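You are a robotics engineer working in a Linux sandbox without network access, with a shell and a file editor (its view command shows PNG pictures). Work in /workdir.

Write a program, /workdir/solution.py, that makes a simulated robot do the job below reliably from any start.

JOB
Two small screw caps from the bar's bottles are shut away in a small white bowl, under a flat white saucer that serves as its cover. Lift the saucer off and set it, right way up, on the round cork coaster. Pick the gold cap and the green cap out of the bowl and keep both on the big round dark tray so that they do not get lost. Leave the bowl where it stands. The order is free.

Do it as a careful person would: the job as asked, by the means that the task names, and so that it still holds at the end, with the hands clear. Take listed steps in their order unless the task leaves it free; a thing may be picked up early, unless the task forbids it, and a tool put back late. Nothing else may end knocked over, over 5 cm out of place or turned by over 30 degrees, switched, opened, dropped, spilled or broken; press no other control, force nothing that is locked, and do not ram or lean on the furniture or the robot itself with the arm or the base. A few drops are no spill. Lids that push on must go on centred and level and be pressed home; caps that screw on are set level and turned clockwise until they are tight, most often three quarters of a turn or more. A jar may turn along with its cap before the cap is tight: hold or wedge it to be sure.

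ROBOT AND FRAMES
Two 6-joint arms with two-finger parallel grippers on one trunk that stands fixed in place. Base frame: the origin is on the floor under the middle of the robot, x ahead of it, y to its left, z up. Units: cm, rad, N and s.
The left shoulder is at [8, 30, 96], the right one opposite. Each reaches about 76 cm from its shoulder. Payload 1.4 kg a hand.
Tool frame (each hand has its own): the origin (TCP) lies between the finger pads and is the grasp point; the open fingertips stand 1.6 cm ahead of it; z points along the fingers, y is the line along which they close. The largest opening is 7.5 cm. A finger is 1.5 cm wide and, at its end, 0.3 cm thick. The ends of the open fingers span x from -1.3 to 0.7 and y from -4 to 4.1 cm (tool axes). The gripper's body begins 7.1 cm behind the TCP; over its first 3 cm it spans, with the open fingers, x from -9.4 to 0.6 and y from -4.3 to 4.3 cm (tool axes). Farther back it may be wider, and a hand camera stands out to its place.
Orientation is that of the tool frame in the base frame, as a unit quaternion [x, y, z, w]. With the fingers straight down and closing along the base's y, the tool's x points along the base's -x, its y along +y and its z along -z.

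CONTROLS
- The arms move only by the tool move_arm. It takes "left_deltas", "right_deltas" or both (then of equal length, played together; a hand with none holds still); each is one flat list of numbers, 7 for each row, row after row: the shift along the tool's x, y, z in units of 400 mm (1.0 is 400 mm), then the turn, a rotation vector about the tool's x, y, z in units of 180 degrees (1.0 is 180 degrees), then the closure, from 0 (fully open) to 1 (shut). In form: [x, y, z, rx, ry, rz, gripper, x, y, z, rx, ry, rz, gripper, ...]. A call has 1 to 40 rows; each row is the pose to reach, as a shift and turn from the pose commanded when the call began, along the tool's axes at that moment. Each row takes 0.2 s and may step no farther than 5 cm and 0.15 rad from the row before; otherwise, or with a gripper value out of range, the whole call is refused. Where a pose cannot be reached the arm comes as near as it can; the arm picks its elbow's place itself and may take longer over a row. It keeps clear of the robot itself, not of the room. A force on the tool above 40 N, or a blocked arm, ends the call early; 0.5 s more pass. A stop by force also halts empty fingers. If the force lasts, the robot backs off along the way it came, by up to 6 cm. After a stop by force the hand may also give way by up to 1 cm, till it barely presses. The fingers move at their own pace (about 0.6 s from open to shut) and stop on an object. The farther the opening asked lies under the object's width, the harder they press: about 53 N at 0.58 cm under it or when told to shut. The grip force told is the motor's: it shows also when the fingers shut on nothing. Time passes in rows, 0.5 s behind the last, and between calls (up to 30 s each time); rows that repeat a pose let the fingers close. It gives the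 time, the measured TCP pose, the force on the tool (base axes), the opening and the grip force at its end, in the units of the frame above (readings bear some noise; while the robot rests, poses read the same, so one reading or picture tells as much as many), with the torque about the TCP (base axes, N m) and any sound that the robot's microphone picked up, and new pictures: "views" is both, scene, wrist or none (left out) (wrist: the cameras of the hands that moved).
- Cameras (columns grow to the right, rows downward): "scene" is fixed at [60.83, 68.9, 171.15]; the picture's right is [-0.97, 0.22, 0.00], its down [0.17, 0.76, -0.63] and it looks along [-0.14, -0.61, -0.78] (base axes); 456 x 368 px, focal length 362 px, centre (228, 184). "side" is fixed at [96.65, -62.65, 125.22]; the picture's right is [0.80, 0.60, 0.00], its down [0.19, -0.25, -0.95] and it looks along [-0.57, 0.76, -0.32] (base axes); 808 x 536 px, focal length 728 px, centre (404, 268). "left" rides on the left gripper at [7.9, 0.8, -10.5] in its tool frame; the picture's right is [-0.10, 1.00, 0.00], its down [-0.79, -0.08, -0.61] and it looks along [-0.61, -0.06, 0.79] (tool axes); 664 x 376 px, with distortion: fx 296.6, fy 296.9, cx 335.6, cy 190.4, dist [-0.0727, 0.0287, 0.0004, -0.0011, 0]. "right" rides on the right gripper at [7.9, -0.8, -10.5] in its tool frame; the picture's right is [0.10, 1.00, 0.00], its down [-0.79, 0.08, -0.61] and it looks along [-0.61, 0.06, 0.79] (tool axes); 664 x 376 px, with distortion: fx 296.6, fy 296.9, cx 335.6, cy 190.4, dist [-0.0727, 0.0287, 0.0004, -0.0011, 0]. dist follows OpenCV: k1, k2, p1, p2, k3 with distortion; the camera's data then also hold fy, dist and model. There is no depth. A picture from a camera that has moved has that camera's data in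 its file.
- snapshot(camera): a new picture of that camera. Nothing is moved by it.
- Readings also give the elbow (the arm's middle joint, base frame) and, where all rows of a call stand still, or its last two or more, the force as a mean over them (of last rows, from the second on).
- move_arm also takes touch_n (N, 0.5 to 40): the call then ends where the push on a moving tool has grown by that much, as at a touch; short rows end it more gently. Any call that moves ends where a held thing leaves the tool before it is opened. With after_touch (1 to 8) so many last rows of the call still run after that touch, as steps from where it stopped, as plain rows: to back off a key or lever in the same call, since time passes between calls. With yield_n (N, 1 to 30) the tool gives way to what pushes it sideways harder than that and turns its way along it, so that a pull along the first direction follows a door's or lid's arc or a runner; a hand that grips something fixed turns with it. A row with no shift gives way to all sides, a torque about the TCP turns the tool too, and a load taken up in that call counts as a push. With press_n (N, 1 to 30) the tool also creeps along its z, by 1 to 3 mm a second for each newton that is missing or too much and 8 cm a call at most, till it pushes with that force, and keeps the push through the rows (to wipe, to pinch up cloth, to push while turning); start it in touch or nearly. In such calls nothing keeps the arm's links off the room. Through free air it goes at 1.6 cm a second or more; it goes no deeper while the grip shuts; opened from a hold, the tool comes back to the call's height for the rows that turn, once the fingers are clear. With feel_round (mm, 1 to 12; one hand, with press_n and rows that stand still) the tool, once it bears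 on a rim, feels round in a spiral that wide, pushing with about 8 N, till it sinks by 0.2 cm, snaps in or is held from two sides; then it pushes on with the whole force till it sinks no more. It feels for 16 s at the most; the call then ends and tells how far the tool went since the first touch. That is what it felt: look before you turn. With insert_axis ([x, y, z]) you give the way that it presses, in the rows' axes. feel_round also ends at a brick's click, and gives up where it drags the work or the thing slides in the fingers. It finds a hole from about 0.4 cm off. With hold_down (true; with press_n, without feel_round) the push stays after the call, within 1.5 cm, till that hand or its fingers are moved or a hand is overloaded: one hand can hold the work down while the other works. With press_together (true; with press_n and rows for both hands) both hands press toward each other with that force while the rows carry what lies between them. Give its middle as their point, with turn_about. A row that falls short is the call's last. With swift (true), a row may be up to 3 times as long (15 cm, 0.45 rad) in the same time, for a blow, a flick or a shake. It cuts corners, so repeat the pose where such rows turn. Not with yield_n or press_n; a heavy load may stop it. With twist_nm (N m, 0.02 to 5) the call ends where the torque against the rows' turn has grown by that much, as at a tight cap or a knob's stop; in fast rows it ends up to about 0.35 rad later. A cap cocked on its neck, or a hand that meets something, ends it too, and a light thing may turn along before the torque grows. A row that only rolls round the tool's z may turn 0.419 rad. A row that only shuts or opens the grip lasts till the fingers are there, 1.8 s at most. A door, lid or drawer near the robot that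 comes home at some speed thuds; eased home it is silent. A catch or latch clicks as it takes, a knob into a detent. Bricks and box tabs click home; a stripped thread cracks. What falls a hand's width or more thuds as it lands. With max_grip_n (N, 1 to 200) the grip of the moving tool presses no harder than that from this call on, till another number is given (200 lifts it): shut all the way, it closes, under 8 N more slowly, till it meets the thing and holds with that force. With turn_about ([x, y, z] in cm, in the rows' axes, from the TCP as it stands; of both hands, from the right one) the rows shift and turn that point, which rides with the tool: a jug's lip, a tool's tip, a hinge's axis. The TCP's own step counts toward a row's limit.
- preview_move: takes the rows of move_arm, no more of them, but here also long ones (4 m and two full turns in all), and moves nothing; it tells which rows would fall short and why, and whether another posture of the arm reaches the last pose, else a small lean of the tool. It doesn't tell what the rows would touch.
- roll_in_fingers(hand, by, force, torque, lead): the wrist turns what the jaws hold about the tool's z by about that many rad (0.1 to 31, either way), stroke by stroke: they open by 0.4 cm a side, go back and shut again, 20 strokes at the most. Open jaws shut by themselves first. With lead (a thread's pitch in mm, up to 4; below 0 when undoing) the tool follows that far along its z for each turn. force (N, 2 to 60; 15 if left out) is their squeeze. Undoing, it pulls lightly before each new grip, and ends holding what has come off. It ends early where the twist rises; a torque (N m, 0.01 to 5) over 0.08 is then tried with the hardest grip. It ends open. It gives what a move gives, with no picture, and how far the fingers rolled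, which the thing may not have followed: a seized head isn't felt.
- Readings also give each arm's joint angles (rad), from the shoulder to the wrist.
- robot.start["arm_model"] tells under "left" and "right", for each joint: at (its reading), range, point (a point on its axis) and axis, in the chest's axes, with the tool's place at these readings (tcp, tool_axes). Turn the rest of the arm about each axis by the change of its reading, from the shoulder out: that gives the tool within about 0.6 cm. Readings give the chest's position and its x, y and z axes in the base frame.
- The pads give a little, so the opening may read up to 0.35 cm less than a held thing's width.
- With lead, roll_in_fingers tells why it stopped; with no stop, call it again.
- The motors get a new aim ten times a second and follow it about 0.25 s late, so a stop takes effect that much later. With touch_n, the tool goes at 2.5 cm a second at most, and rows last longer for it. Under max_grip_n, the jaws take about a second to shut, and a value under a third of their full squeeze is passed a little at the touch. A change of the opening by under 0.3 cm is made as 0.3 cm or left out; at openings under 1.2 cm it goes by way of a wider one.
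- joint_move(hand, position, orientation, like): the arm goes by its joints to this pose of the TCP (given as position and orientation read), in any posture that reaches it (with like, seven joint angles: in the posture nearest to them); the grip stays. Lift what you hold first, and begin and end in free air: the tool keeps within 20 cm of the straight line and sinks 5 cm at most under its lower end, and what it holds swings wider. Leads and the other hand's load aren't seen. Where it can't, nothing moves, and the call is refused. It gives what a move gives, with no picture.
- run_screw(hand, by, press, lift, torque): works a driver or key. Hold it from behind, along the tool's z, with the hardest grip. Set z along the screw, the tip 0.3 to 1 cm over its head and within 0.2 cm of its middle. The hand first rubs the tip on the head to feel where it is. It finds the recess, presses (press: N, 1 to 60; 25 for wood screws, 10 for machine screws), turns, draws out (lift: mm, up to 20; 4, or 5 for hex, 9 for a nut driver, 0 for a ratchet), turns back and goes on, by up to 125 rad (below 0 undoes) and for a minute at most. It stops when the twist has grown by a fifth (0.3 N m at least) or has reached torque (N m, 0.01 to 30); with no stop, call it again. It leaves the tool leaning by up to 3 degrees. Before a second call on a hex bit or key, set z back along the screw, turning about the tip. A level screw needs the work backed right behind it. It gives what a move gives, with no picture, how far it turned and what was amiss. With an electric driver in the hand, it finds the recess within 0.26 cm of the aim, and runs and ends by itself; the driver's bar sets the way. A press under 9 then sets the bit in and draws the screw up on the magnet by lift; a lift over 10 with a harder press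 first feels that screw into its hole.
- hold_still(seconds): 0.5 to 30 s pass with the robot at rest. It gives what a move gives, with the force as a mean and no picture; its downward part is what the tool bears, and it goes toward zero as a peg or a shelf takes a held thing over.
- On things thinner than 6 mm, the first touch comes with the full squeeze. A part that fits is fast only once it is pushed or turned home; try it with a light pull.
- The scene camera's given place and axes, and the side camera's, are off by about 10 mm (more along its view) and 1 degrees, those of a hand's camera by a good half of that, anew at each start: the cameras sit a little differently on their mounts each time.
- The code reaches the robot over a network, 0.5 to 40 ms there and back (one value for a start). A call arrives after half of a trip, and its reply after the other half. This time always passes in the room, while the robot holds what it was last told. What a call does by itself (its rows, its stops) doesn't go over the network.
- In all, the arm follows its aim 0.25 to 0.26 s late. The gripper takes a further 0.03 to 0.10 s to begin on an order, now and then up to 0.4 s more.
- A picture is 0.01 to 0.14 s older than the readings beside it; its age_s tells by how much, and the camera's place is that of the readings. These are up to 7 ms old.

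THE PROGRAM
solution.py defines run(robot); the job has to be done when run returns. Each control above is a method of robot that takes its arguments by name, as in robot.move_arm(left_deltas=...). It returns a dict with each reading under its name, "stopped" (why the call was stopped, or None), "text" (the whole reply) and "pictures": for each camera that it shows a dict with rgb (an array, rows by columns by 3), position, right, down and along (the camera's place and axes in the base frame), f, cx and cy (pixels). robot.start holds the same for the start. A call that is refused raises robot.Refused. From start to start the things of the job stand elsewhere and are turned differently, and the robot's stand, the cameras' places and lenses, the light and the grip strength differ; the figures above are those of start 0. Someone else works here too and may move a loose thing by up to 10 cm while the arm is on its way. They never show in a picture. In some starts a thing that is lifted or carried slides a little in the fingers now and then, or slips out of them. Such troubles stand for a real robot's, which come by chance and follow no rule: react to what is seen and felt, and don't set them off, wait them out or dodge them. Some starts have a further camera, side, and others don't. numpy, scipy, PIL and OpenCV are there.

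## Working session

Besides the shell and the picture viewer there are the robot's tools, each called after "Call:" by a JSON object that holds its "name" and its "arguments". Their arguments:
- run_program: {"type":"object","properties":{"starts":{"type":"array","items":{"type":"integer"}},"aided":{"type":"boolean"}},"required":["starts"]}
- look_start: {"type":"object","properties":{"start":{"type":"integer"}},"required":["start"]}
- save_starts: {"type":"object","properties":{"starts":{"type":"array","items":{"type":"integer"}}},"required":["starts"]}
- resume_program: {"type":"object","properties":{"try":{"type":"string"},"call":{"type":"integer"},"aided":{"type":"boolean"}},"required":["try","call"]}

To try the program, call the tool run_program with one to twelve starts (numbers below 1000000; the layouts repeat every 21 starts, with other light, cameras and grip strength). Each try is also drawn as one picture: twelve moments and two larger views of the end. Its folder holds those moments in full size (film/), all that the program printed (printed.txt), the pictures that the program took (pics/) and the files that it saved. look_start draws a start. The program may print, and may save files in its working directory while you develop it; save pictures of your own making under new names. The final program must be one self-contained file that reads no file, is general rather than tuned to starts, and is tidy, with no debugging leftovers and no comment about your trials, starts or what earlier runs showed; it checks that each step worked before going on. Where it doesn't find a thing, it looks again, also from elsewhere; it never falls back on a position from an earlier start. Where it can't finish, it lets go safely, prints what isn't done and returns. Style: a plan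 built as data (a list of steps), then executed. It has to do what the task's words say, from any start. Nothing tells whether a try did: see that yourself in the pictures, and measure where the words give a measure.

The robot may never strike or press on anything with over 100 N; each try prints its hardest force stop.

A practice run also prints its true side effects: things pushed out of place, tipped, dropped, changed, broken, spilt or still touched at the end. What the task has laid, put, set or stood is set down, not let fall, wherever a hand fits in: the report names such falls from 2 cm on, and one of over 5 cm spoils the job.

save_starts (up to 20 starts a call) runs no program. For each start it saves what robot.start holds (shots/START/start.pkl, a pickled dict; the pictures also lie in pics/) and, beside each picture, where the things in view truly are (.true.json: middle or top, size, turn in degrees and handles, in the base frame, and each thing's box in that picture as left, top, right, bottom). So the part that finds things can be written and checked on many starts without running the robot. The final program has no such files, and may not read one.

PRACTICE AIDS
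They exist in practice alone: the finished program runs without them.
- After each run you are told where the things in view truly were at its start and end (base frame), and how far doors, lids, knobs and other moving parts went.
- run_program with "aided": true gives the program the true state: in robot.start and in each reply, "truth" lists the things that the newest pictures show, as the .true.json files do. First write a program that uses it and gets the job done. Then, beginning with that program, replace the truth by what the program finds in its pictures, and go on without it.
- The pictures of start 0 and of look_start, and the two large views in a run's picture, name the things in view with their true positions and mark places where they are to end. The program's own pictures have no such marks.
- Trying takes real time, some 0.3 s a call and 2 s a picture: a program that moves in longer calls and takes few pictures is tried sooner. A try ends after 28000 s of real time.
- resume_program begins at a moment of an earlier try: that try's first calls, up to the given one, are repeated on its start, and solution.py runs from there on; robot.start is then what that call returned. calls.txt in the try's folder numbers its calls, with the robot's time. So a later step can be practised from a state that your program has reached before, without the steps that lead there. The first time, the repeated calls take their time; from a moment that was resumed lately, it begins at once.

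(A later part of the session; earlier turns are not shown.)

```bash
cd /workdir && cat mk.sh && wc -l src/* && cat src/a_head.py src/b_vision.py
```

```text
#!/bin/bash
cd /workdir/src; cat a_head.py b_vision.py c_arm.py d_plan.py e_job.py > ../solution.py
[ "$1" = final ] || cat z_dev.py >> ../solution.py
cd ..; python3 -c "import solution" && wc -l solution.py
   86 src/a_head.py
  320 src/b_vision.py
  176 src/c_arm.py
  133 src/d_plan.py
  494 src/e_job.py
   59 src/z_dev.py
 1268 total
"""Set the saucer from the bowl on the coaster, then put both caps on the tray.

The fixed cameras tell roughly where things are; the hand that is about to act then
looks for itself.  A level rim of known size and height also shows how far that
hand's readings are off.  Lengths are in cm and angles in rad, in the base frame.
"""
from collections import namedtuple

import cv2
import numpy as np
from scipy.ndimage import map_coordinates
from scipy.optimize import least_squares
from scipy.spatial.transform import Rotation

UP = np.array([0.0, 0.0, 1.0])
COUNTER = 90.0
FULL_OPENING = 7.5

# A round thing: outer radius, inner radius at the rim and at the floor (0 if it
# counts as solid), height, and the height of the face that things stand on.
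Shape = namedtuple("Shape", "radius mouth bed height floor")
SHAPES = {
    "saucer": Shape(6.72, 6.4, 5.3, 1.75, 0.3),
    "bowl": Shape(5.5, 5.15, 4.3, 2.9, 0.5),
    "coaster": Shape(5.0, 0.0, 0.0, 0.6, 0.6),
    "tray": Shape(17.5, 16.7, 15.8, 2.4, 0.35),
    "gold": Shape(1.55, 0.0, 0.0, 2.0, 2.0),
    "green": Shape(1.55, 0.0, 0.0, 2.0, 2.0),
}
CAPS = ("gold", "green")
CAP = SHAPES["gold"]


# ---------------------------------------------------------------- geometry

def unit(v):
    v = np.asarray(v, float)
    return v / np.maximum(np.linalg.norm(v, axis=-1, keepdims=True), 1e-9)


def turn(vector):
    return Rotation.from_rotvec(vector).as_matrix()


def turn_vector(matrix):
    return Rotation.from_matrix(matrix).as_rotvec()


def turn_between(a, b):
    axis = np.cross(a, b)
    return turn(unit(axis) * np.arctan2(np.linalg.norm(axis), np.dot(a, b)))


def heading(yaw):
    return np.stack([np.cos(yaw), np.sin(yaw), np.zeros_like(yaw)], -1)


def bearing(v):
    return np.arctan2(v[..., 1], v[..., 0])


def apart(a, b):
    """Distance as seen from above."""
    return np.linalg.norm((np.asarray(a) - b)[..., :2], axis=-1)


def frame(yaw, tilt, roll=0.0):
    """Tool axes with the fingers tilted from straight down toward the heading yaw."""
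    yaw, tilt, roll = np.broadcast_arrays(yaw, tilt, roll)
    return Rotation.from_euler("ZYZ", np.stack([yaw, np.pi - tilt, roll], -1)).as_matrix()


def circle(centre, normal, radius, count=48):
    spokes = heading(np.linspace(0, 2 * np.pi, count, endpoint=False))
    return np.asarray(centre)[..., None, :] + radius * spokes @ turn_between(UP, normal).T


def grid(*axes):
    return np.stack(np.meshgrid(*axes, indexing="ij"), -1).reshape(-1, len(axes))


def span(half, step):
    count = int(half / step + 1e-6)
    return step * np.arange(-count, count + 1)


# ---------------------------------------------------------------- vision

# The middle of a round thing's rim, or of a cap, with its axis and how well it matched.
Sighting = namedtuple("Sighting", "centre axis quality")

# Round edges under the rim that help to tell it, as (radius, depth).
LOWER_EDGES = {"bowl": ((4.45, 2.9),), "tray": ((15.7, 2.05),)}


def camera_pose(picture):
    u, _, vt = np.linalg.svd(np.column_stack([picture[k] for k in ("right", "down", "along")]))
    return np.array(picture["position"], float), u @ vt


class View:
    """A picture, its camera's pose and the pixels that are not blocked."""

    def __init__(self, picture, pose=None, pivot=None):
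        self.rgb = np.asarray(picture["rgb"], np.float32)
        self.origin, self.axes = pose or camera_pose(picture)
        self.pivot = self.origin if pivot is None else pivot  # the point that an error in the axes turns about
        self.focal = np.array([picture["f"], picture.get("fy", picture["f"])], float)
        self.middle = np.array([picture["cx"], picture["cy"]], float) - 0.5
        self.lens = np.array(picture.get("dist", np.zeros(5)), float)
        self.grey = 16 * np.sqrt(self.rgb.mean(2) + 4)
        self.free = np.zeros(self.grey.shape, np.uint8)
        self.free[2:-2, 2:-2] = 1
        self.white = np.zeros_like(self.free)  # where the inside of the bowl is

    def project(self, points):
        q = (np.asarray(points) - self.origin) @ self.axes
        depth = np.maximum(q[..., 2], 0.5)
        x, y = q[..., 0] / depth, q[..., 1] / depth
        k1, k2, p1, p2, k3 = self.lens
        r = np.minimum(x * x + y * y, 4.0)
        gain = 1 + r * (k1 + r * (k2 + r * k3))
        bent = [x * gain + 2 * p1 * x * y + p2 * (r + 2 * x * x),
                y * gain + 2 * p2 * x * y + p1 * (r + 2 * y * y)]
        return np.stack(bent, -1) * self.focal + self.middle

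    def ray(self, pixel):
        flat = ((np.asarray(pixel, float) - self.middle) / self.focal).reshape(1, 1, 2)
        return unit(self.axes @ np.append(cv2.undistortPoints(flat, np.eye(3), self.lens), 1))

    def scale(self, point):
        """Pixels to a cm at this point."""
        return self.focal[0] / max(np.dot(point - self.origin, self.axes[:, 2]), 8.0)

    def at(self, image, pixels):
        x, y = np.moveaxis(np.rint(pixels).astype(int), -1, 0)
        return image[y.clip(0, image.shape[0] - 1), x.clip(0, image.shape[1] - 1)]

    def slopes(self, blur):
        """Brightness gradient, scaled so that a step reads as its height."""
        smooth = cv2.GaussianBlur(self.grey, (0, 0), blur) * float(2.5 * blur / 8)
        return np.dstack([cv2.Sobel(smooth, cv2.CV_32F, 1, 0), cv2.Sobel(smooth, cv2.CV_32F, 0, 1)])

    def hull(self, points):
        return cv2.convexHull(np.rint(self.project(points).clip(-4000, 4000)).astype(np.int32))

    def block(self, points):
        hull = self.hull(points)
        cv2.fillConvexPoly(self.free, hull, 0)
        cv2.polylines(self.free, [hull], True, 0, 7)

    def block_wall(self, name, rim):
        """Leave out the near wall of an open vessel, which hides part of its inside."""
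        shape = SHAPES[name]
        wall, mouth = np.zeros_like(self.free), np.zeros_like(self.free)
        foot = circle(rim - shape.height * UP, UP, shape.bed)
        cv2.fillConvexPoly(wall, self.hull(np.vstack([circle(rim, UP, shape.radius), foot])), 1)
        cv2.fillConvexPoly(mouth, self.hull(circle(rim, UP, shape.mouth - 0.1)), 1)
        self.free[wall > mouth] = 0
        if name == "bowl":
            self.white = mouth * self.free

    def edges(self, pixels, normals, reach, signed):
        """The strongest step along each normal: its pixel, and whether there is one."""
        offsets = span(reach, 0.25)
        probes = pixels[:, None] + offsets[:, None] * normals[:, None]
        smooth = cv2.GaussianBlur(self.grey, (0, 0), 0.7)
        profile = map_coordinates(smooth, [probes[..., 1], probes[..., 0]], order=1, mode="nearest")
        slope = 4 * np.gradient(profile, axis=1)
        slope = (slope if signed else np.abs(slope)) * (1 - 0.5 * (offsets / reach) ** 2)
        best = slope.argmax(1)
        found = pixels + offsets[best, None] * normals
        inner = (best > 0) & (best < len(offsets) - 1)
        return found, (slope.max(1) > 1.5) & inner & (self.at(self.free, found) > 0)


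def outline(view, name, centres, normal, count):
    """Pixels of a thing's rim, floor and foot, the normals that point inward, and what is in sight."""
    shape, parts = SHAPES[name], []
    for radius, depth in ((shape.radius, 0.0), *LOWER_EDGES.get(name, ())):
        points = circle(centres - depth * normal, normal, radius, count)
        pixels = view.project(points)
        tangent = unit(np.roll(pixels, -1, -2) - np.roll(pixels, 1, -2))
        seen = view.at(view.free, pixels) > 0
        if depth:
            sight = view.origin - points
            crossing = points + sight * depth / np.maximum(sight @ normal, 0.1)[..., None]
            off = np.linalg.norm(crossing - centres[..., None, :], axis=-1)
            seen &= off > shape.radius + 0.3 if depth == shape.height else off < shape.mouth - 0.3
        parts.append((pixels, tangent[..., ::-1] * [1, -1], seen[..., None]))
    pixels, normals, seen = (np.concatenate(part, -2) for part in zip(*parts))
    return pixels, normals, seen[..., 0]


def edge_support(slopes, normals, signed):
    """Near 1 where the picture has an edge across the normal, 0 where it has none."""
    across = np.sum(slopes * normals, -1)
    along = np.abs(slopes[..., 0] * normals[..., 1] - slopes[..., 1] * normals[..., 0])
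    clean = (across if signed else np.abs(across)) - 2 * along
    return np.maximum(clean, 0) / (np.abs(across) + 2 * along + (10 if signed else 5))


def colour_fits(view, name, centres, normal):
    """From 0 to 1: whether what lies inside these rims has the thing's colour."""
    shape = SHAPES[name]
    pixels = view.project(circle(centres, normal, 0.65 * shape.radius, 12))
    weight = view.at(view.free, pixels)[..., None] + 1e-6
    smooth = cv2.blur(view.rgb, (3, 3))
    red, green, blue = np.moveaxis((view.at(smooth, pixels) * weight).sum(-2) / weight.sum(-2), -1, 0)
    light = (red + green + blue) / (3 * np.percentile(view.rgb, 99.9))
    warm = (red - blue) / (red + 10)
    grade = {"saucer": np.minimum((light - 0.5) / 0.2, (0.25 - warm) / 0.1),
             "bowl": np.minimum((light - 0.3) / 0.15, (0.45 - warm) / 0.1),
             "coaster": np.maximum(np.minimum((light - 0.3) / 0.1, (warm - 0.1) / 0.1), (light - 0.75) / 0.1),
             "tray": (0.85 - light) / 0.2}
    return np.clip(grade[name], 0, 1)


def rim_quality(view, name, centres, normal, slopes):
    pixels, normals, seen = outline(view, name, centres, normal, 48)
    support = edge_support(view.at(slopes, pixels), normals, name != "tray")
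    return (support * seen).sum(-1) / np.maximum(seen.sum(-1), 0.4 * seen.shape[-1])


def fit_rim(view, name, centre, prior, height, rise, lean):
    """Draw the outline onto the edges near it.  It is expected within about lean of the
    normal prior and within about rise of the height.  Also tells how far it strays from that."""
    upright = turn_between(UP, prior)
    below = np.dot(prior, np.r_[centre[:2], height] - view.pivot)

    def pose(x):
        return x[:3], upright @ unit([x[3], x[4], 1])

    def stray(x):
        return np.r_[x[3:] / lean, (np.dot(pose(x)[1], x[:3] - view.pivot) - below) / rise]

    x = np.r_[centre, 0, 0]
    first = max(3.0, 0.6 * view.scale(centre))
    for reach in (first, max(2.5, first / 2), max(2.0, first / 4), 2.0):
        pixels, normals, seen = outline(view, name, *pose(x), 120)
        found, good = view.edges(pixels, normals, reach, name != "tray")

        def misfit(x):
            miss = np.sum((outline(view, name, *pose(x), 120)[0] - found) * normals, 1)[good & seen] * 4 / reach
            return np.r_[np.sign(miss) * np.sqrt(np.log1p(miss ** 2)), 2 * stray(x), (x[:2] - centre[:2]) / 2]

        x = least_squares(misfit, x, x_scale=[1, 1, 1, 0.1, 0.1], max_nfev=15).x
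    return (*pose(x), np.sum(stray(x) ** 2))


def find_rim(view, name, guess, spread, rise, lean, normals=(UP,), avoid=()):
    """The best rim within spread of the guess, and outside the (point, radius) pairs to avoid."""
    scale = view.scale(guess)
    step = float(np.clip(2.5 / scale, 0.45, 0.7))
    slack = 1.5 * rise + min(lean * apart(guess, view.pivot), 1.5)
    centres = guess + grid(span(spread, step), span(spread, step), span(slack, 0.6))

    def allowed(points):
        return np.all([apart(points, point) > radius for point, radius in avoid]
                      + [apart(points, guess) < spread + 0.7], 0)

    centres = centres[allowed(centres)]
    coarse, fine = view.slopes(max(1.2, 0.3 * scale)), view.slopes(1.2)
    seeds = []
    for normal in normals:
        colour = colour_fits(view, name, centres, normal)
        likely, colour = centres[colour > 0.3], colour[colour > 0.3]
        score = colour * rim_quality(view, name, likely, normal, coarse)
        score *= 1 - 0.15 * ((likely[:, 2] - guess[2]) / slack) ** 2
        for _ in range(min(4, len(likely))):
            i = score.argmax()
            seeds.append((score[i], likely[i], normal))
            score[np.linalg.norm(likely - likely[i], axis=1) < 1.1] = 0
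    best = Sighting(guess, UP, 0.0)
    for _, centre, prior in sorted(seeds, key=lambda seed: -seed[0])[:4]:
        centre, normal, stray = fit_rim(view, name, centre, prior, guess[2], rise, lean)
        quality = colour_fits(view, name, centre, normal) * rim_quality(view, name, centre, normal, fine)
        quality *= np.exp(-stray / 40)
        if quality > best.quality and allowed(centre):
            best = Sighting(centre, normal, float(quality))
    return best


def tints(view):
    """For each cap and pixel, from 0 to 1, how much the pixel has the cap's colour."""
    red, green, blue = np.moveaxis(cv2.GaussianBlur(view.rgb, (0, 0), 0.7), -1, 0)
    yellow = (red + green) / 2
    gold = np.minimum(((yellow - blue) / (yellow + 25) - 0.3) / 0.2, (green / (red + 5) - 0.45) / 0.15).clip(0, 1)
    leaf = np.minimum(((green - red) / (green + 20) - 0.04) / 0.1, (1.35 * green - blue) / (0.2 * green + 4))
    if view.white.any():
        dark = np.minimum((0.45 - red / np.median(red[view.white > 0])) / 0.12, (green / (red + 5) - 0.78) / 0.08)
        leaf = np.maximum(leaf, view.white * dark)
        gold = gold * (1 - view.white * dark.clip(0, 1))
    return {"gold": gold, "green": leaf.clip(0, 1)}


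def cap_quality(view, centres, axis, colour, seen, slopes):
    """The cap must cover the colour that is around and have edges along its outline.  Its end may glare."""
    toward = unit(view.origin - centres)
    facing = toward @ axis
    end = np.sign(facing)[:, None] * axis
    side = unit(np.cross(end, toward))
    basis = np.stack([np.cross(side, end), side, end], 1)
    scale = view.scale(centres.mean(0))

    def pixels(radii, angles, heights):
        radius, angle, height = grid(radii, np.radians(angles), heights).T
        return view.project(centres[:, None] + (radius[:, None] * heading(angle) + height[:, None] * UP) @ basis)

    r, h = CAP.radius, CAP.height / 2
    wall = pixels([r], np.degrees(np.arcsin(span(0.89, 0.222))), span(0.8 * h, 0.4 * h))
    face = pixels(r * np.sqrt([1 / 6, 1 / 2, 5 / 6]), np.arange(0, 360, 30), [h])
    wall_area, face_area = 4 * r * h * np.sqrt(1 - facing ** 2), np.pi * r * r * np.abs(facing)
    covered = wall_area * view.at(colour, wall).mean(1) + face_area * view.at(colour, face).mean(1)
    bare = wall_area * view.at((1 - colour) * seen, wall).mean(1)
    box = (int(6 * scale) | 1,) * 2
    around = view.at(cv2.boxFilter(colour, -1, box, normalize=False), view.project(centres)) / scale ** 2
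    painted = np.minimum(covered - bare, around) / np.maximum(around, 1.5)

    front = np.arange(-75, 76, 25)
    curves = [(np.arange(0, 360, 20), [h], 2, 0), (front, [-h], 2, 0), ([-90, 90], span(0.7 * h, 0.35 * h), 0, 0.1)]
    points = np.hstack([pixels([r], angles, heights) for angles, heights, _, _ in curves])
    ahead = np.hstack([pixels([r], np.add(angles, da), np.add(heights, dh)) for angles, heights, da, dh in curves])
    found, weight = view.at(slopes, points), view.at(seen, points)
    support = edge_support(found, unit(ahead - points)[..., ::-1] * [1, -1], False)
    support *= 0.5 + 0.5 * np.tanh(np.linalg.norm(found, axis=-1) / 40)
    outlined = (support * weight).sum(1) / np.maximum(weight.sum(1), 0.6 * weight.shape[1])
    return np.minimum(painted + 0.1, 0.5 * painted + 0.6 * outlined)


def find_cap(view, name, guess, spread, level, slack):
    """The best cap of this colour near the guess, standing or lying on the surface level(points)."""
    colours = tints(view)
    colour = colours.pop(name)
    other, = colours.values()
    seen = np.maximum(view.free * (other < 0.5), colour > 0.5).astype(np.uint8)
    seen[[0, -1]] = seen[:, [0, -1]] = 0
    scale = view.scale(guess)
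    near = cv2.dilate(cv2.blur(colour, (3, 3)), np.ones((int(1.5 * scale) + 1,) * 2, np.uint8)) > 0.6
    spots = guess + grid(span(spread, 0.35), span(spread, 0.35), [0.0])
    spots = spots[apart(spots, guess) <= spread]
    spots[:, 2] = level(spots)
    spots = spots[view.at(near, view.project(spots + UP))]
    coarse, fine = view.slopes(max(1.0, 0.15 * scale)), view.slopes(1.0)
    best = Sighting(guess, UP, 0.0)
    for axis in [UP, *heading(np.radians(np.arange(0, 180, 22.5)))] if len(spots) else []:
        standing = axis[2] > 0.5
        centres = spots + UP * (CAP.height / 2 if standing else CAP.radius)
        centre = centres[cap_quality(view, centres, axis, colour, seen, coarse).argmax()]
        sight = view.origin - centre
        slides = span(slack, 0.15)[:, None] * sight / sight[2]
        shifts = (grid(span(0.5, 0.1), span(0.5, 0.1), [0.0])[:, None] + slides).reshape(-1, 3)
        quality = cap_quality(view, centre + shifts, axis, colour, seen, fine) - 0.1 * shifts[:, 2] ** 2
        top = np.argsort(quality)[-5:]
        score = float(quality.max()) * (1.0 if standing else 0.88)
        if score > best.quality:
            best = Sighting(centre + shifts[top].mean(0), axis, score)
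    return best


# Corners of the finger on the tool's +y side, with y counted from its pad, and the
# edges between them that the hand's camera sees: (from, to, number of samples).
FINGER = np.array([[0.49, 0.28, 1.6], [0.75, 0.62, -1.42], [0.95, 2.02, -5.3],
                   [0.49, 0.0, 1.6], [-0.85, 0.0, 1.57], [-4.52, 0.0, -3.9]])
FINGER_EDGES = ((0, 1, 8), (1, 2, 14), (3, 4, 4), (4, 5, 14), (0, 3, 1))


def both_fingers(points, opening):
    shifted = points + [0, opening / 2, 0]
    return np.vstack([shifted, shifted * [1, -1, 1]])


def fit_mount(pictures, mount):
    """The camera's true pose on the hand, from the fingers in (picture, opening) pairs."""
    points = np.vstack([FINGER[a] + np.outer((np.arange(n) + 0.7) / (n + 0.4), FINGER[b] - FINGER[a])
                        for a, b, n in FINGER_EDGES])
    onward = points + 0.01 * np.vstack([[FINGER[b] - FINGER[a]] * n for a, b, n in FINGER_EDGES])
    views = [(View(picture, mount), opening) for picture, opening in pictures]

    def outline(view, opening, x):
        view.origin, view.axes = mount[0] + x[:3], turn(x[3:]) @ mount[1]
        pixels = view.project(both_fingers(points, opening))
        return pixels, unit(view.project(both_fingers(onward, opening)) - pixels)[:, ::-1] * [1, -1]

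    shifts = grid(span(2.2, 0.11), span(1.5, 0.1), span(2.2, 0.11))
    score = 0
    for view, opening in views:
        normals = outline(view, opening, np.zeros(6))[1]
        pixels = view.project(both_fingers(points, opening) - shifts[:, None])
        score = score + edge_support(view.at(view.slopes(1.5), pixels), normals, False).mean(1)
    x = np.r_[shifts[np.argmax(score)], 0, 0, 0]
    for reach in (5, 3, 2):
        marks = []
        for view, opening in views:
            pixels, normals = outline(view, opening, x)
            marks.append((view, opening, normals, *view.edges(pixels, normals, reach, False)))

        def misfit(x):
            miss = [np.sum((outline(view, opening, x)[0] - found) * normals, 1)[good]
                    for view, opening, normals, found, good in marks]
            return np.concatenate(miss + [x[:3], 50 * x[3:]])

        x = least_squares(misfit, x, loss="soft_l1", f_scale=0.5).x
    return mount[0] + x[:3], turn(x[3:]) @ mount[1]
```

```bash
cd /workdir && cat src/c_arm.py src/d_plan.py
```

```text
# ---------------------------------------------------------------- arms

class Setback(Exception):
    """Something did not go as planned; the step may be tried again."""


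class Arm:
    """Kinematics in the angles: base, shoulder, elbow, wrist pitch, wrist swing, roll."""

    def __init__(self, model, chest):
        point, axis = np.array(model["point"]) + chest, np.array(model["axis"])
        self.limits = np.array(model["range"])
        self.base = point[0] * [1, 1, 0]
        self.shoulder = np.array([apart(point[1], point[0]), point[1, 2]])
        wrist = point[6] + axis[6] * np.dot(point[5] - point[6], axis[6])
        upper, fore = point[3] - point[1], point[4] - point[3]
        self.links = np.linalg.norm([upper, fore, wrist - point[4]], axis=1)
        self.wrist = np.array(model["tool_axes"]) @ (wrist - np.array(model["tcp"]) - chest)
        self.bend = model["at"][3] - np.arccos(np.dot(unit(upper), unit(fore)))

    def solve(self, position, axes):
        """Joint angles for tool poses, and the reach that is left over."""
        upper, fore, hand = self.links
        wrist = position + axes @ self.wrist - self.base
        base = bearing(wrist)
        out, along = heading(base), axes[..., 2]
        pitch = np.arctan2(np.sum(along * out, -1), -along[..., 2])
        swing = np.arcsin(np.clip(np.sum(along * np.cross(UP, out), -1), -1, 1))
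        r = apart(wrist, 0) - hand * np.sin(pitch) - self.shoulder[0]
        h = wrist[..., 2] + hand * np.cos(pitch) - self.shoulder[1]
        bend = np.arccos(np.clip((r * r + h * h - upper ** 2 - fore ** 2) / (2 * upper * fore), -1, 1))
        shoulder = np.arctan2(r, h) - np.arctan2(fore * np.sin(bend), upper + fore * np.cos(bend))
        elbow = bend + self.bend
        unrolled = -out * np.cos(pitch)[..., None] - UP * np.sin(pitch)[..., None]
        roll = np.arctan2(-np.sum(axes[..., 1] * unrolled, -1), np.sum(axes[..., 0] * unrolled, -1))
        angles = np.stack([base, shoulder, elbow, np.pi - pitch - shoulder - elbow, swing, roll], -1)
        return angles, upper + fore - np.hypot(r, h)

    def pose(self, angles):
        base, shoulder, elbow, wrist, swing, roll = angles
        slants = np.array([shoulder, shoulder + elbow - self.bend, shoulder + elbow + wrist])
        r, h = self.shoulder + [self.links @ np.sin(slants), self.links @ np.cos(slants)]
        axes = frame(base, np.pi - slants[2]) @ turn([-swing, 0, 0]) @ turn([0, 0, roll])
        return self.base + r * heading(base) + h * UP - axes @ self.wrist, axes

    def margin(self, position, axes):
        """How far poses are from the nearest limit, counting 0.1 rad as 1 cm."""
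        angles, spare = self.solve(position, axes)
        _, shoulder, elbow, wrist, swing, roll = np.moveaxis(angles, -1, 0)
        room = [shoulder - self.limits[1, 0], self.limits[3, 1] - elbow, self.limits[4, 1] - np.abs(wrist),
                1.2 - np.abs(swing), self.limits[6, 1] - np.abs(roll)]
        return np.minimum(spare, 10 * np.min(room, 0))


class Hand:
    """One arm with its gripper and camera.  Poses are corrected by what the camera has seen."""

    FRICTION = np.array([0.0035, 0.012, 0.009, 0.007, 0.004, 0.005])  # dead band of each joint
    MOST_SAG = np.array([0.01, 0.05, 0.05, 0.05, 0.02, 0.02])

    def __init__(self, robot, name):
        self.robot, self.name, self.reading = robot, name, robot.start
        self.arm = Arm(robot.start["arm_model"][name], np.array(robot.start["chest position"]))
        self.command = self.read_pose()
        self.closure = 0.0
        self.lead = np.zeros(6)  # the side of its dead band that each joint is on
        self.sag = np.zeros(6)  # how far each joint trails its command besides
        self.lean, self.rise = np.eye(3), 0.0  # the readings' error in tilt and height
        self.doubt = 1.0, 0.07  # how far the height and the tilt may still be off
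        self.parked = False
        self.holds = None
        picture = robot.start["pictures"][name]
        (position, axes), (origin, camera) = self.command, camera_pose(picture)
        self.told_mount = self.mount = axes.T @ (origin - position), axes.T @ camera
        self.finger_pictures = [(picture, self.opening)]

    @property
    def opening(self):
        return self.reading[self.name + "_opening"]

    def read_pose(self):
        return (np.array(self.reading[self.name + "_position"], float),
                Rotation.from_quat(self.reading[self.name + "_orientation"]).as_matrix())

    def facing(self, position):
        return frame(bearing(position - self.arm.base), np.pi)

    def corrected(self, position, axes):
        facing = self.facing(position)
        return position + self.rise * UP, facing @ self.lean @ facing.T @ axes

    def as_read(self, position, axes):
        facing = self.facing(position)
        return position - self.rise * UP, facing @ self.lean.T @ np.swapaxes(facing, -1, -2) @ axes

    def pose(self):
        return self.corrected(*self.read_pose())

    def margin(self, position, axes):
        return self.arm.margin(*self.as_read(position, axes))

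    def play(self, poses, **options):
        """Run through these commanded poses, one to a row."""
        position, axes = self.command
        rows = [np.r_[axes.T @ (p - position) / 40, turn_vector(axes.T @ a) / np.pi, self.closure] for p, a in poses]
        self.reading = self.robot.move_arm(**{self.name + "_deltas": np.concatenate(rows).tolist()}, **options)
        self.command = poses[-1]
        if self.reading["stopped"] or "out of reach" in self.reading["text"]:
            self.command, self.lead = self.read_pose(), np.zeros(6)
        if self.reading["stopped"]:
            raise Setback(f"the {self.name} hand was stopped: {self.reading['stopped']}")

    def move(self, position, axes, pace=2.5, opening=None, learn=0.3, final_sag=None):
        """Go straight to a pose, leading each joint by its dead band.  Pace is in cm a row.

        The share learn of the remaining error goes into the sag; it must be 0 in contact.
        """
        if opening is not None:
            self.closure = 1 - opening / FULL_OPENING
        start, start_axes = self.read_pose()
        goal, goal_axes = self.as_read(position, axes)
        swing = turn_vector(start_axes.T @ goal_axes)
        length = max(np.linalg.norm(goal - start) / pace, np.linalg.norm(swing) / 0.11)
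        count = int(np.clip(np.ceil(1.5 * length) + 2, 4, 40))
        final_sag = self.sag if final_sag is None else final_sag
        before, poses = self.arm.solve(start, start_axes)[0], []
        for t in np.arange(1, count + 1) / count:
            t = t * t * (3 - 2 * t)
            angles = self.arm.solve(start + t * (goal - start), start_axes @ turn(t * swing))[0]
            self.lead = np.clip(self.lead + np.clip((angles - before) / 0.002, -1, 1), -1, 1)
            poses.append(self.arm.pose(angles + self.FRICTION * self.lead + self.sag + t * (final_sag - self.sag)))
            before = angles
        self.parked = False
        self.play(poses)
        error = before - self.arm.solve(*self.read_pose())[0]
        self.sag = np.clip(final_sag + learn * error, -self.MOST_SAG, self.MOST_SAG)

    def settle(self, position, axes, within, pace=2.5, opening=None):
        """Move, and touch the pose up till it is near enough."""
        self.move(position, axes, pace, opening)
        for _ in range(2):
            if np.linalg.norm(self.pose()[0] - position) > within:
                self.move(position, axes, pace)

    def grip(self, opening, force):
        self.closure = 1 - opening / FULL_OPENING
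        self.play([self.command] * 4, max_grip_n=force)

    def look(self):
        picture = self.robot.snapshot(camera=self.name)["pictures"][self.name]
        if len(self.finger_pictures) < 2:
            self.finger_pictures.append((picture, self.opening))
            self.mount = fit_mount(self.finger_pictures, self.told_mount)
        origin, camera = camera_pose(picture)
        axes = camera @ self.told_mount[1].T
        position, axes = self.corrected(origin - axes @ self.told_mount[0], axes)
        view = View(picture, (position + axes @ self.mount[0], axes @ self.mount[1]), position)
        fingers = position + both_fingers(np.vstack([FINGER, [[0.65, 2.0, -6.4], [-4.5, 1.9, -4.4]]]), self.opening) @ axes.T
        for finger in np.split(fingers, 2):
            view.block(finger)
        view.block(position + grid([-5.0, 1.0], [-5.5, 5.5], [-5.5, -7.0]) @ axes.T)
        return view

    def calibrate(self, rim, height, view):
        """Take a rim as level and at this height, and set the view right; returns the rim's centre."""
        position = view.pivot
        level, facing = turn_between(rim.axis, UP), self.facing(position)
        centre = position + level @ (rim.centre - position)
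        self.lean = facing.T @ level @ facing @ self.lean
        self.rise += height - centre[2]
        view.pivot = position + (height - centre[2]) * UP
        view.origin, view.axes = view.pivot + level @ (view.origin - position), level @ view.axes
        self.doubt = 0.45, 0.025
        return np.r_[centre[:2], height]


# ---------------------------------------------------------------- poses

PINCH_TILT = np.radians(34)  # the slant of the saucer's wall
PINCH_OPENING = 2.4
CAP_OPENING = 4.8
LEAST_MARGIN = 0.3
LEANS = [UP] + [unit(UP + slope * way) for slope in (0.25, 0.5) for way in heading(np.arange(8) * np.pi / 4)]

Choice = namedtuple("Choice", "score yaw tilt roll")
Hold = namedtuple("Hold", "name centre axis")  # a held thing's pose in the tool frame


def hand_points(hand, opening):
    """Points on the fingers, and on the body and camera, in the tool frame."""
    backs = [[-0.9, 0.3, 1.6], [-4.6, 1.5, -3.9], [0.9, 0.0, -6.4], [0.9, 2.0, -7.0]]
    corners = np.vstack([FINGER, backs])
    edges = ((0, 1), (1, 2), (2, 9), (3, 8), (0, 6), (4, 5), (6, 7))
    finger = np.vstack([np.linspace(corners[a], corners[b], 12) for a, b in edges])
    body = grid(np.linspace(-9.4, 0.6, 6), np.linspace(-4.6, 4.6, 5), [-7.1, -10.0])
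    camera = hand.mount[0] + 1.5 * unit(grid(*[[-1.0, 0.0, 1.0]] * 3))
    return both_fingers(finger, opening), np.vstack([body, camera])


def clearance(position, axes, points, things):
    """How far the tool's points keep from these things, for each pose."""
    points = position[..., None, :] + points @ np.swapaxes(axes, -1, -2)
    least = np.full(position.shape[:-1], 10.0)
    for name, thing in things.items():
        shape = SHAPES[name]
        top = thing.centre[2] + (CAP.height / 2 if name in CAPS else 0)
        r, above = apart(points, thing.centre), points[..., 2] - top
        beside = r - shape.radius
        if shape.mouth:
            beside = np.maximum(beside, np.interp(above, [shape.floor - shape.height, 0], [shape.bed, shape.mouth]) - r)
        gap = np.where((beside > 0) & (above > 0), np.hypot(beside, above), np.maximum(beside, above))
        least = np.minimum(least, gap.min(-1))
    return least


def lowest(position, axes, points):
    return position[..., 2] + (axes[..., 2, :] @ points.T).min(-1)


def reach_score(margin):
    return 1.5 * np.minimum(margin, 1.8) - 100 * (margin < LEAST_MARGIN)


def viewpoint(hand, target, tilt, roll, distance, turned=0.0):
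    """A pose that shows the target clear of the fingers, as near to this tilt and distance as is in reach."""
    tilts, distances = grid(np.radians(np.arange(10, 60, 2.0)), distance + np.arange(0, 30, 2.0)).T
    axes = frame(bearing(target - hand.arm.base) + turned, tilts, roll)
    aim = np.radians(23)
    ahead = hand.mount[0] * [1, 0, 1] + np.outer(distances, [-np.sin(aim), 0, np.cos(aim)])
    position = target - np.einsum("nij,nj->ni", axes, ahead)
    score = reach_score(hand.margin(position, axes)) - 8 * np.abs(tilts - tilt) - 0.25 * (distances - distance)
    best = score.argmax()
    return position[best], axes[best]


def usual_pinch(roll):
    """The saucer in the tool frame when its near wall lies between the pads."""
    axes = frame(0.0, PINCH_TILT, roll)
    return Hold("saucer", 6.55 * axes[0] + [0, 0, 0.25], axes[2])


def pinch_pose(centre, normal, yaw, roll, hold):
    """The tool pose that has the held saucer's rim at this centre and normal."""
    usual = frame(0.0, PINCH_TILT, roll)
    axes = turn_between(UP, normal) @ frame(yaw, np.pi) @ turn_between(usual @ hold.axis, UP) @ usual
    return centre - axes @ hold.centre, axes


def choose_pinch(hand, centre, normal, roll, hold, others):
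    """The best side from which to hold the saucer at this place."""
    turned = np.radians(np.arange(-60, 61, 5.0))
    yaw = bearing(centre - hand.arm.base) + turned
    position, axes = pinch_pose(centre, normal, yaw, roll, hold)
    margin = np.min([hand.margin(position + shift, axes) for shift in (0, 2 * UP, -5 * axes[..., 2])], 0)
    fingers, body = hand_points(hand, PINCH_OPENING)
    score = (reach_score(margin) - 1.5 * np.abs(turned)
             + 3 * np.minimum(clearance(position, axes, fingers, others), 1.0)
             + np.minimum(clearance(position, axes, body, others), 2.0)
             + 3 * np.minimum(lowest(position, axes, fingers) - COUNTER, 0.0))
    best = score.argmax()
    return Choice(score[best], yaw[best], PINCH_TILT, roll)


def cap_foot(cap):
    return cap.centre - UP * (CAP.height / 2 if cap.axis[2] > 0.5 else CAP.radius)


def cap_pose(foot, yaw, tilt):
    """The tool pose that has a cap between the pads and the fingertips just off the floor."""
    yaw, tilt = np.broadcast_arrays(yaw, tilt)
    height = 0.45 + 0.55 * np.sin(tilt) + 1.6 * np.cos(tilt)
    return foot - 0.45 * heading(yaw) + height[..., None] * UP, frame(yaw, tilt)


def withdrawn(position, axes, height):
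    """Raised by this height and drawn back a little, as the slanting fingers need in a vessel."""
    return position + height * (UP - 0.4 * unit(axes[..., 2] * [1, 1, 0]))


def cap_scores(hand, foot, yaw, tilt, others, finger_room):
    position, axes = cap_pose(foot, yaw, tilt)
    margin = np.minimum(hand.margin(position, axes), hand.margin(withdrawn(position, axes, 4), axes) + 0.3)
    fingers, body = hand_points(hand, CAP_OPENING)
    body_room = np.minimum(clearance(position, axes, body, others), lowest(position, axes, body) - COUNTER)
    return (reach_score(margin) + np.minimum(body_room, 2.0) - 10 * (body_room < 0.3)
            + 2 * np.minimum(clearance(position, axes, fingers, others) / finger_room, 1.0))


def choose_pick(hand, cap, others):
    turned, tilt = grid(np.radians(np.arange(-60, 61, 5.0)), np.radians(np.arange(24, 55, 2.0))).T
    yaw = bearing(cap.centre - hand.arm.base) + turned
    score = cap_scores(hand, cap_foot(cap), yaw, tilt, others, 0.6) - 2 * tilt - 0.3 * np.abs(turned)
    if cap.axis[2] < 0.5:
        score -= 1.5 * np.abs(np.sin(2 * (yaw - bearing(cap.axis))))
    best = score.argmax()
    return Choice(score[best], yaw[best], tilt[best], 0.0)


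def choose_drop(hand, spots, merit, tilt, others):
    """The best of these spots for a cap that was picked with this tilt."""
    index, turned, tipped = grid(np.arange(len(spots)), [0.0, -0.3, 0.3], [0.0, -0.15, 0.15]).T
    index = index.astype(int)
    yaw = bearing(spots[index] - hand.arm.base) + turned
    score = (cap_scores(hand, spots[index], yaw, tilt + tipped, others, 2.5)
             + merit[index] - 0.7 * np.abs(turned) - 8 * np.abs(tipped))
    best = score.argmax()
    return spots[index[best]], Choice(score[best], yaw[best], tilt + tipped[best], 0.0)
```

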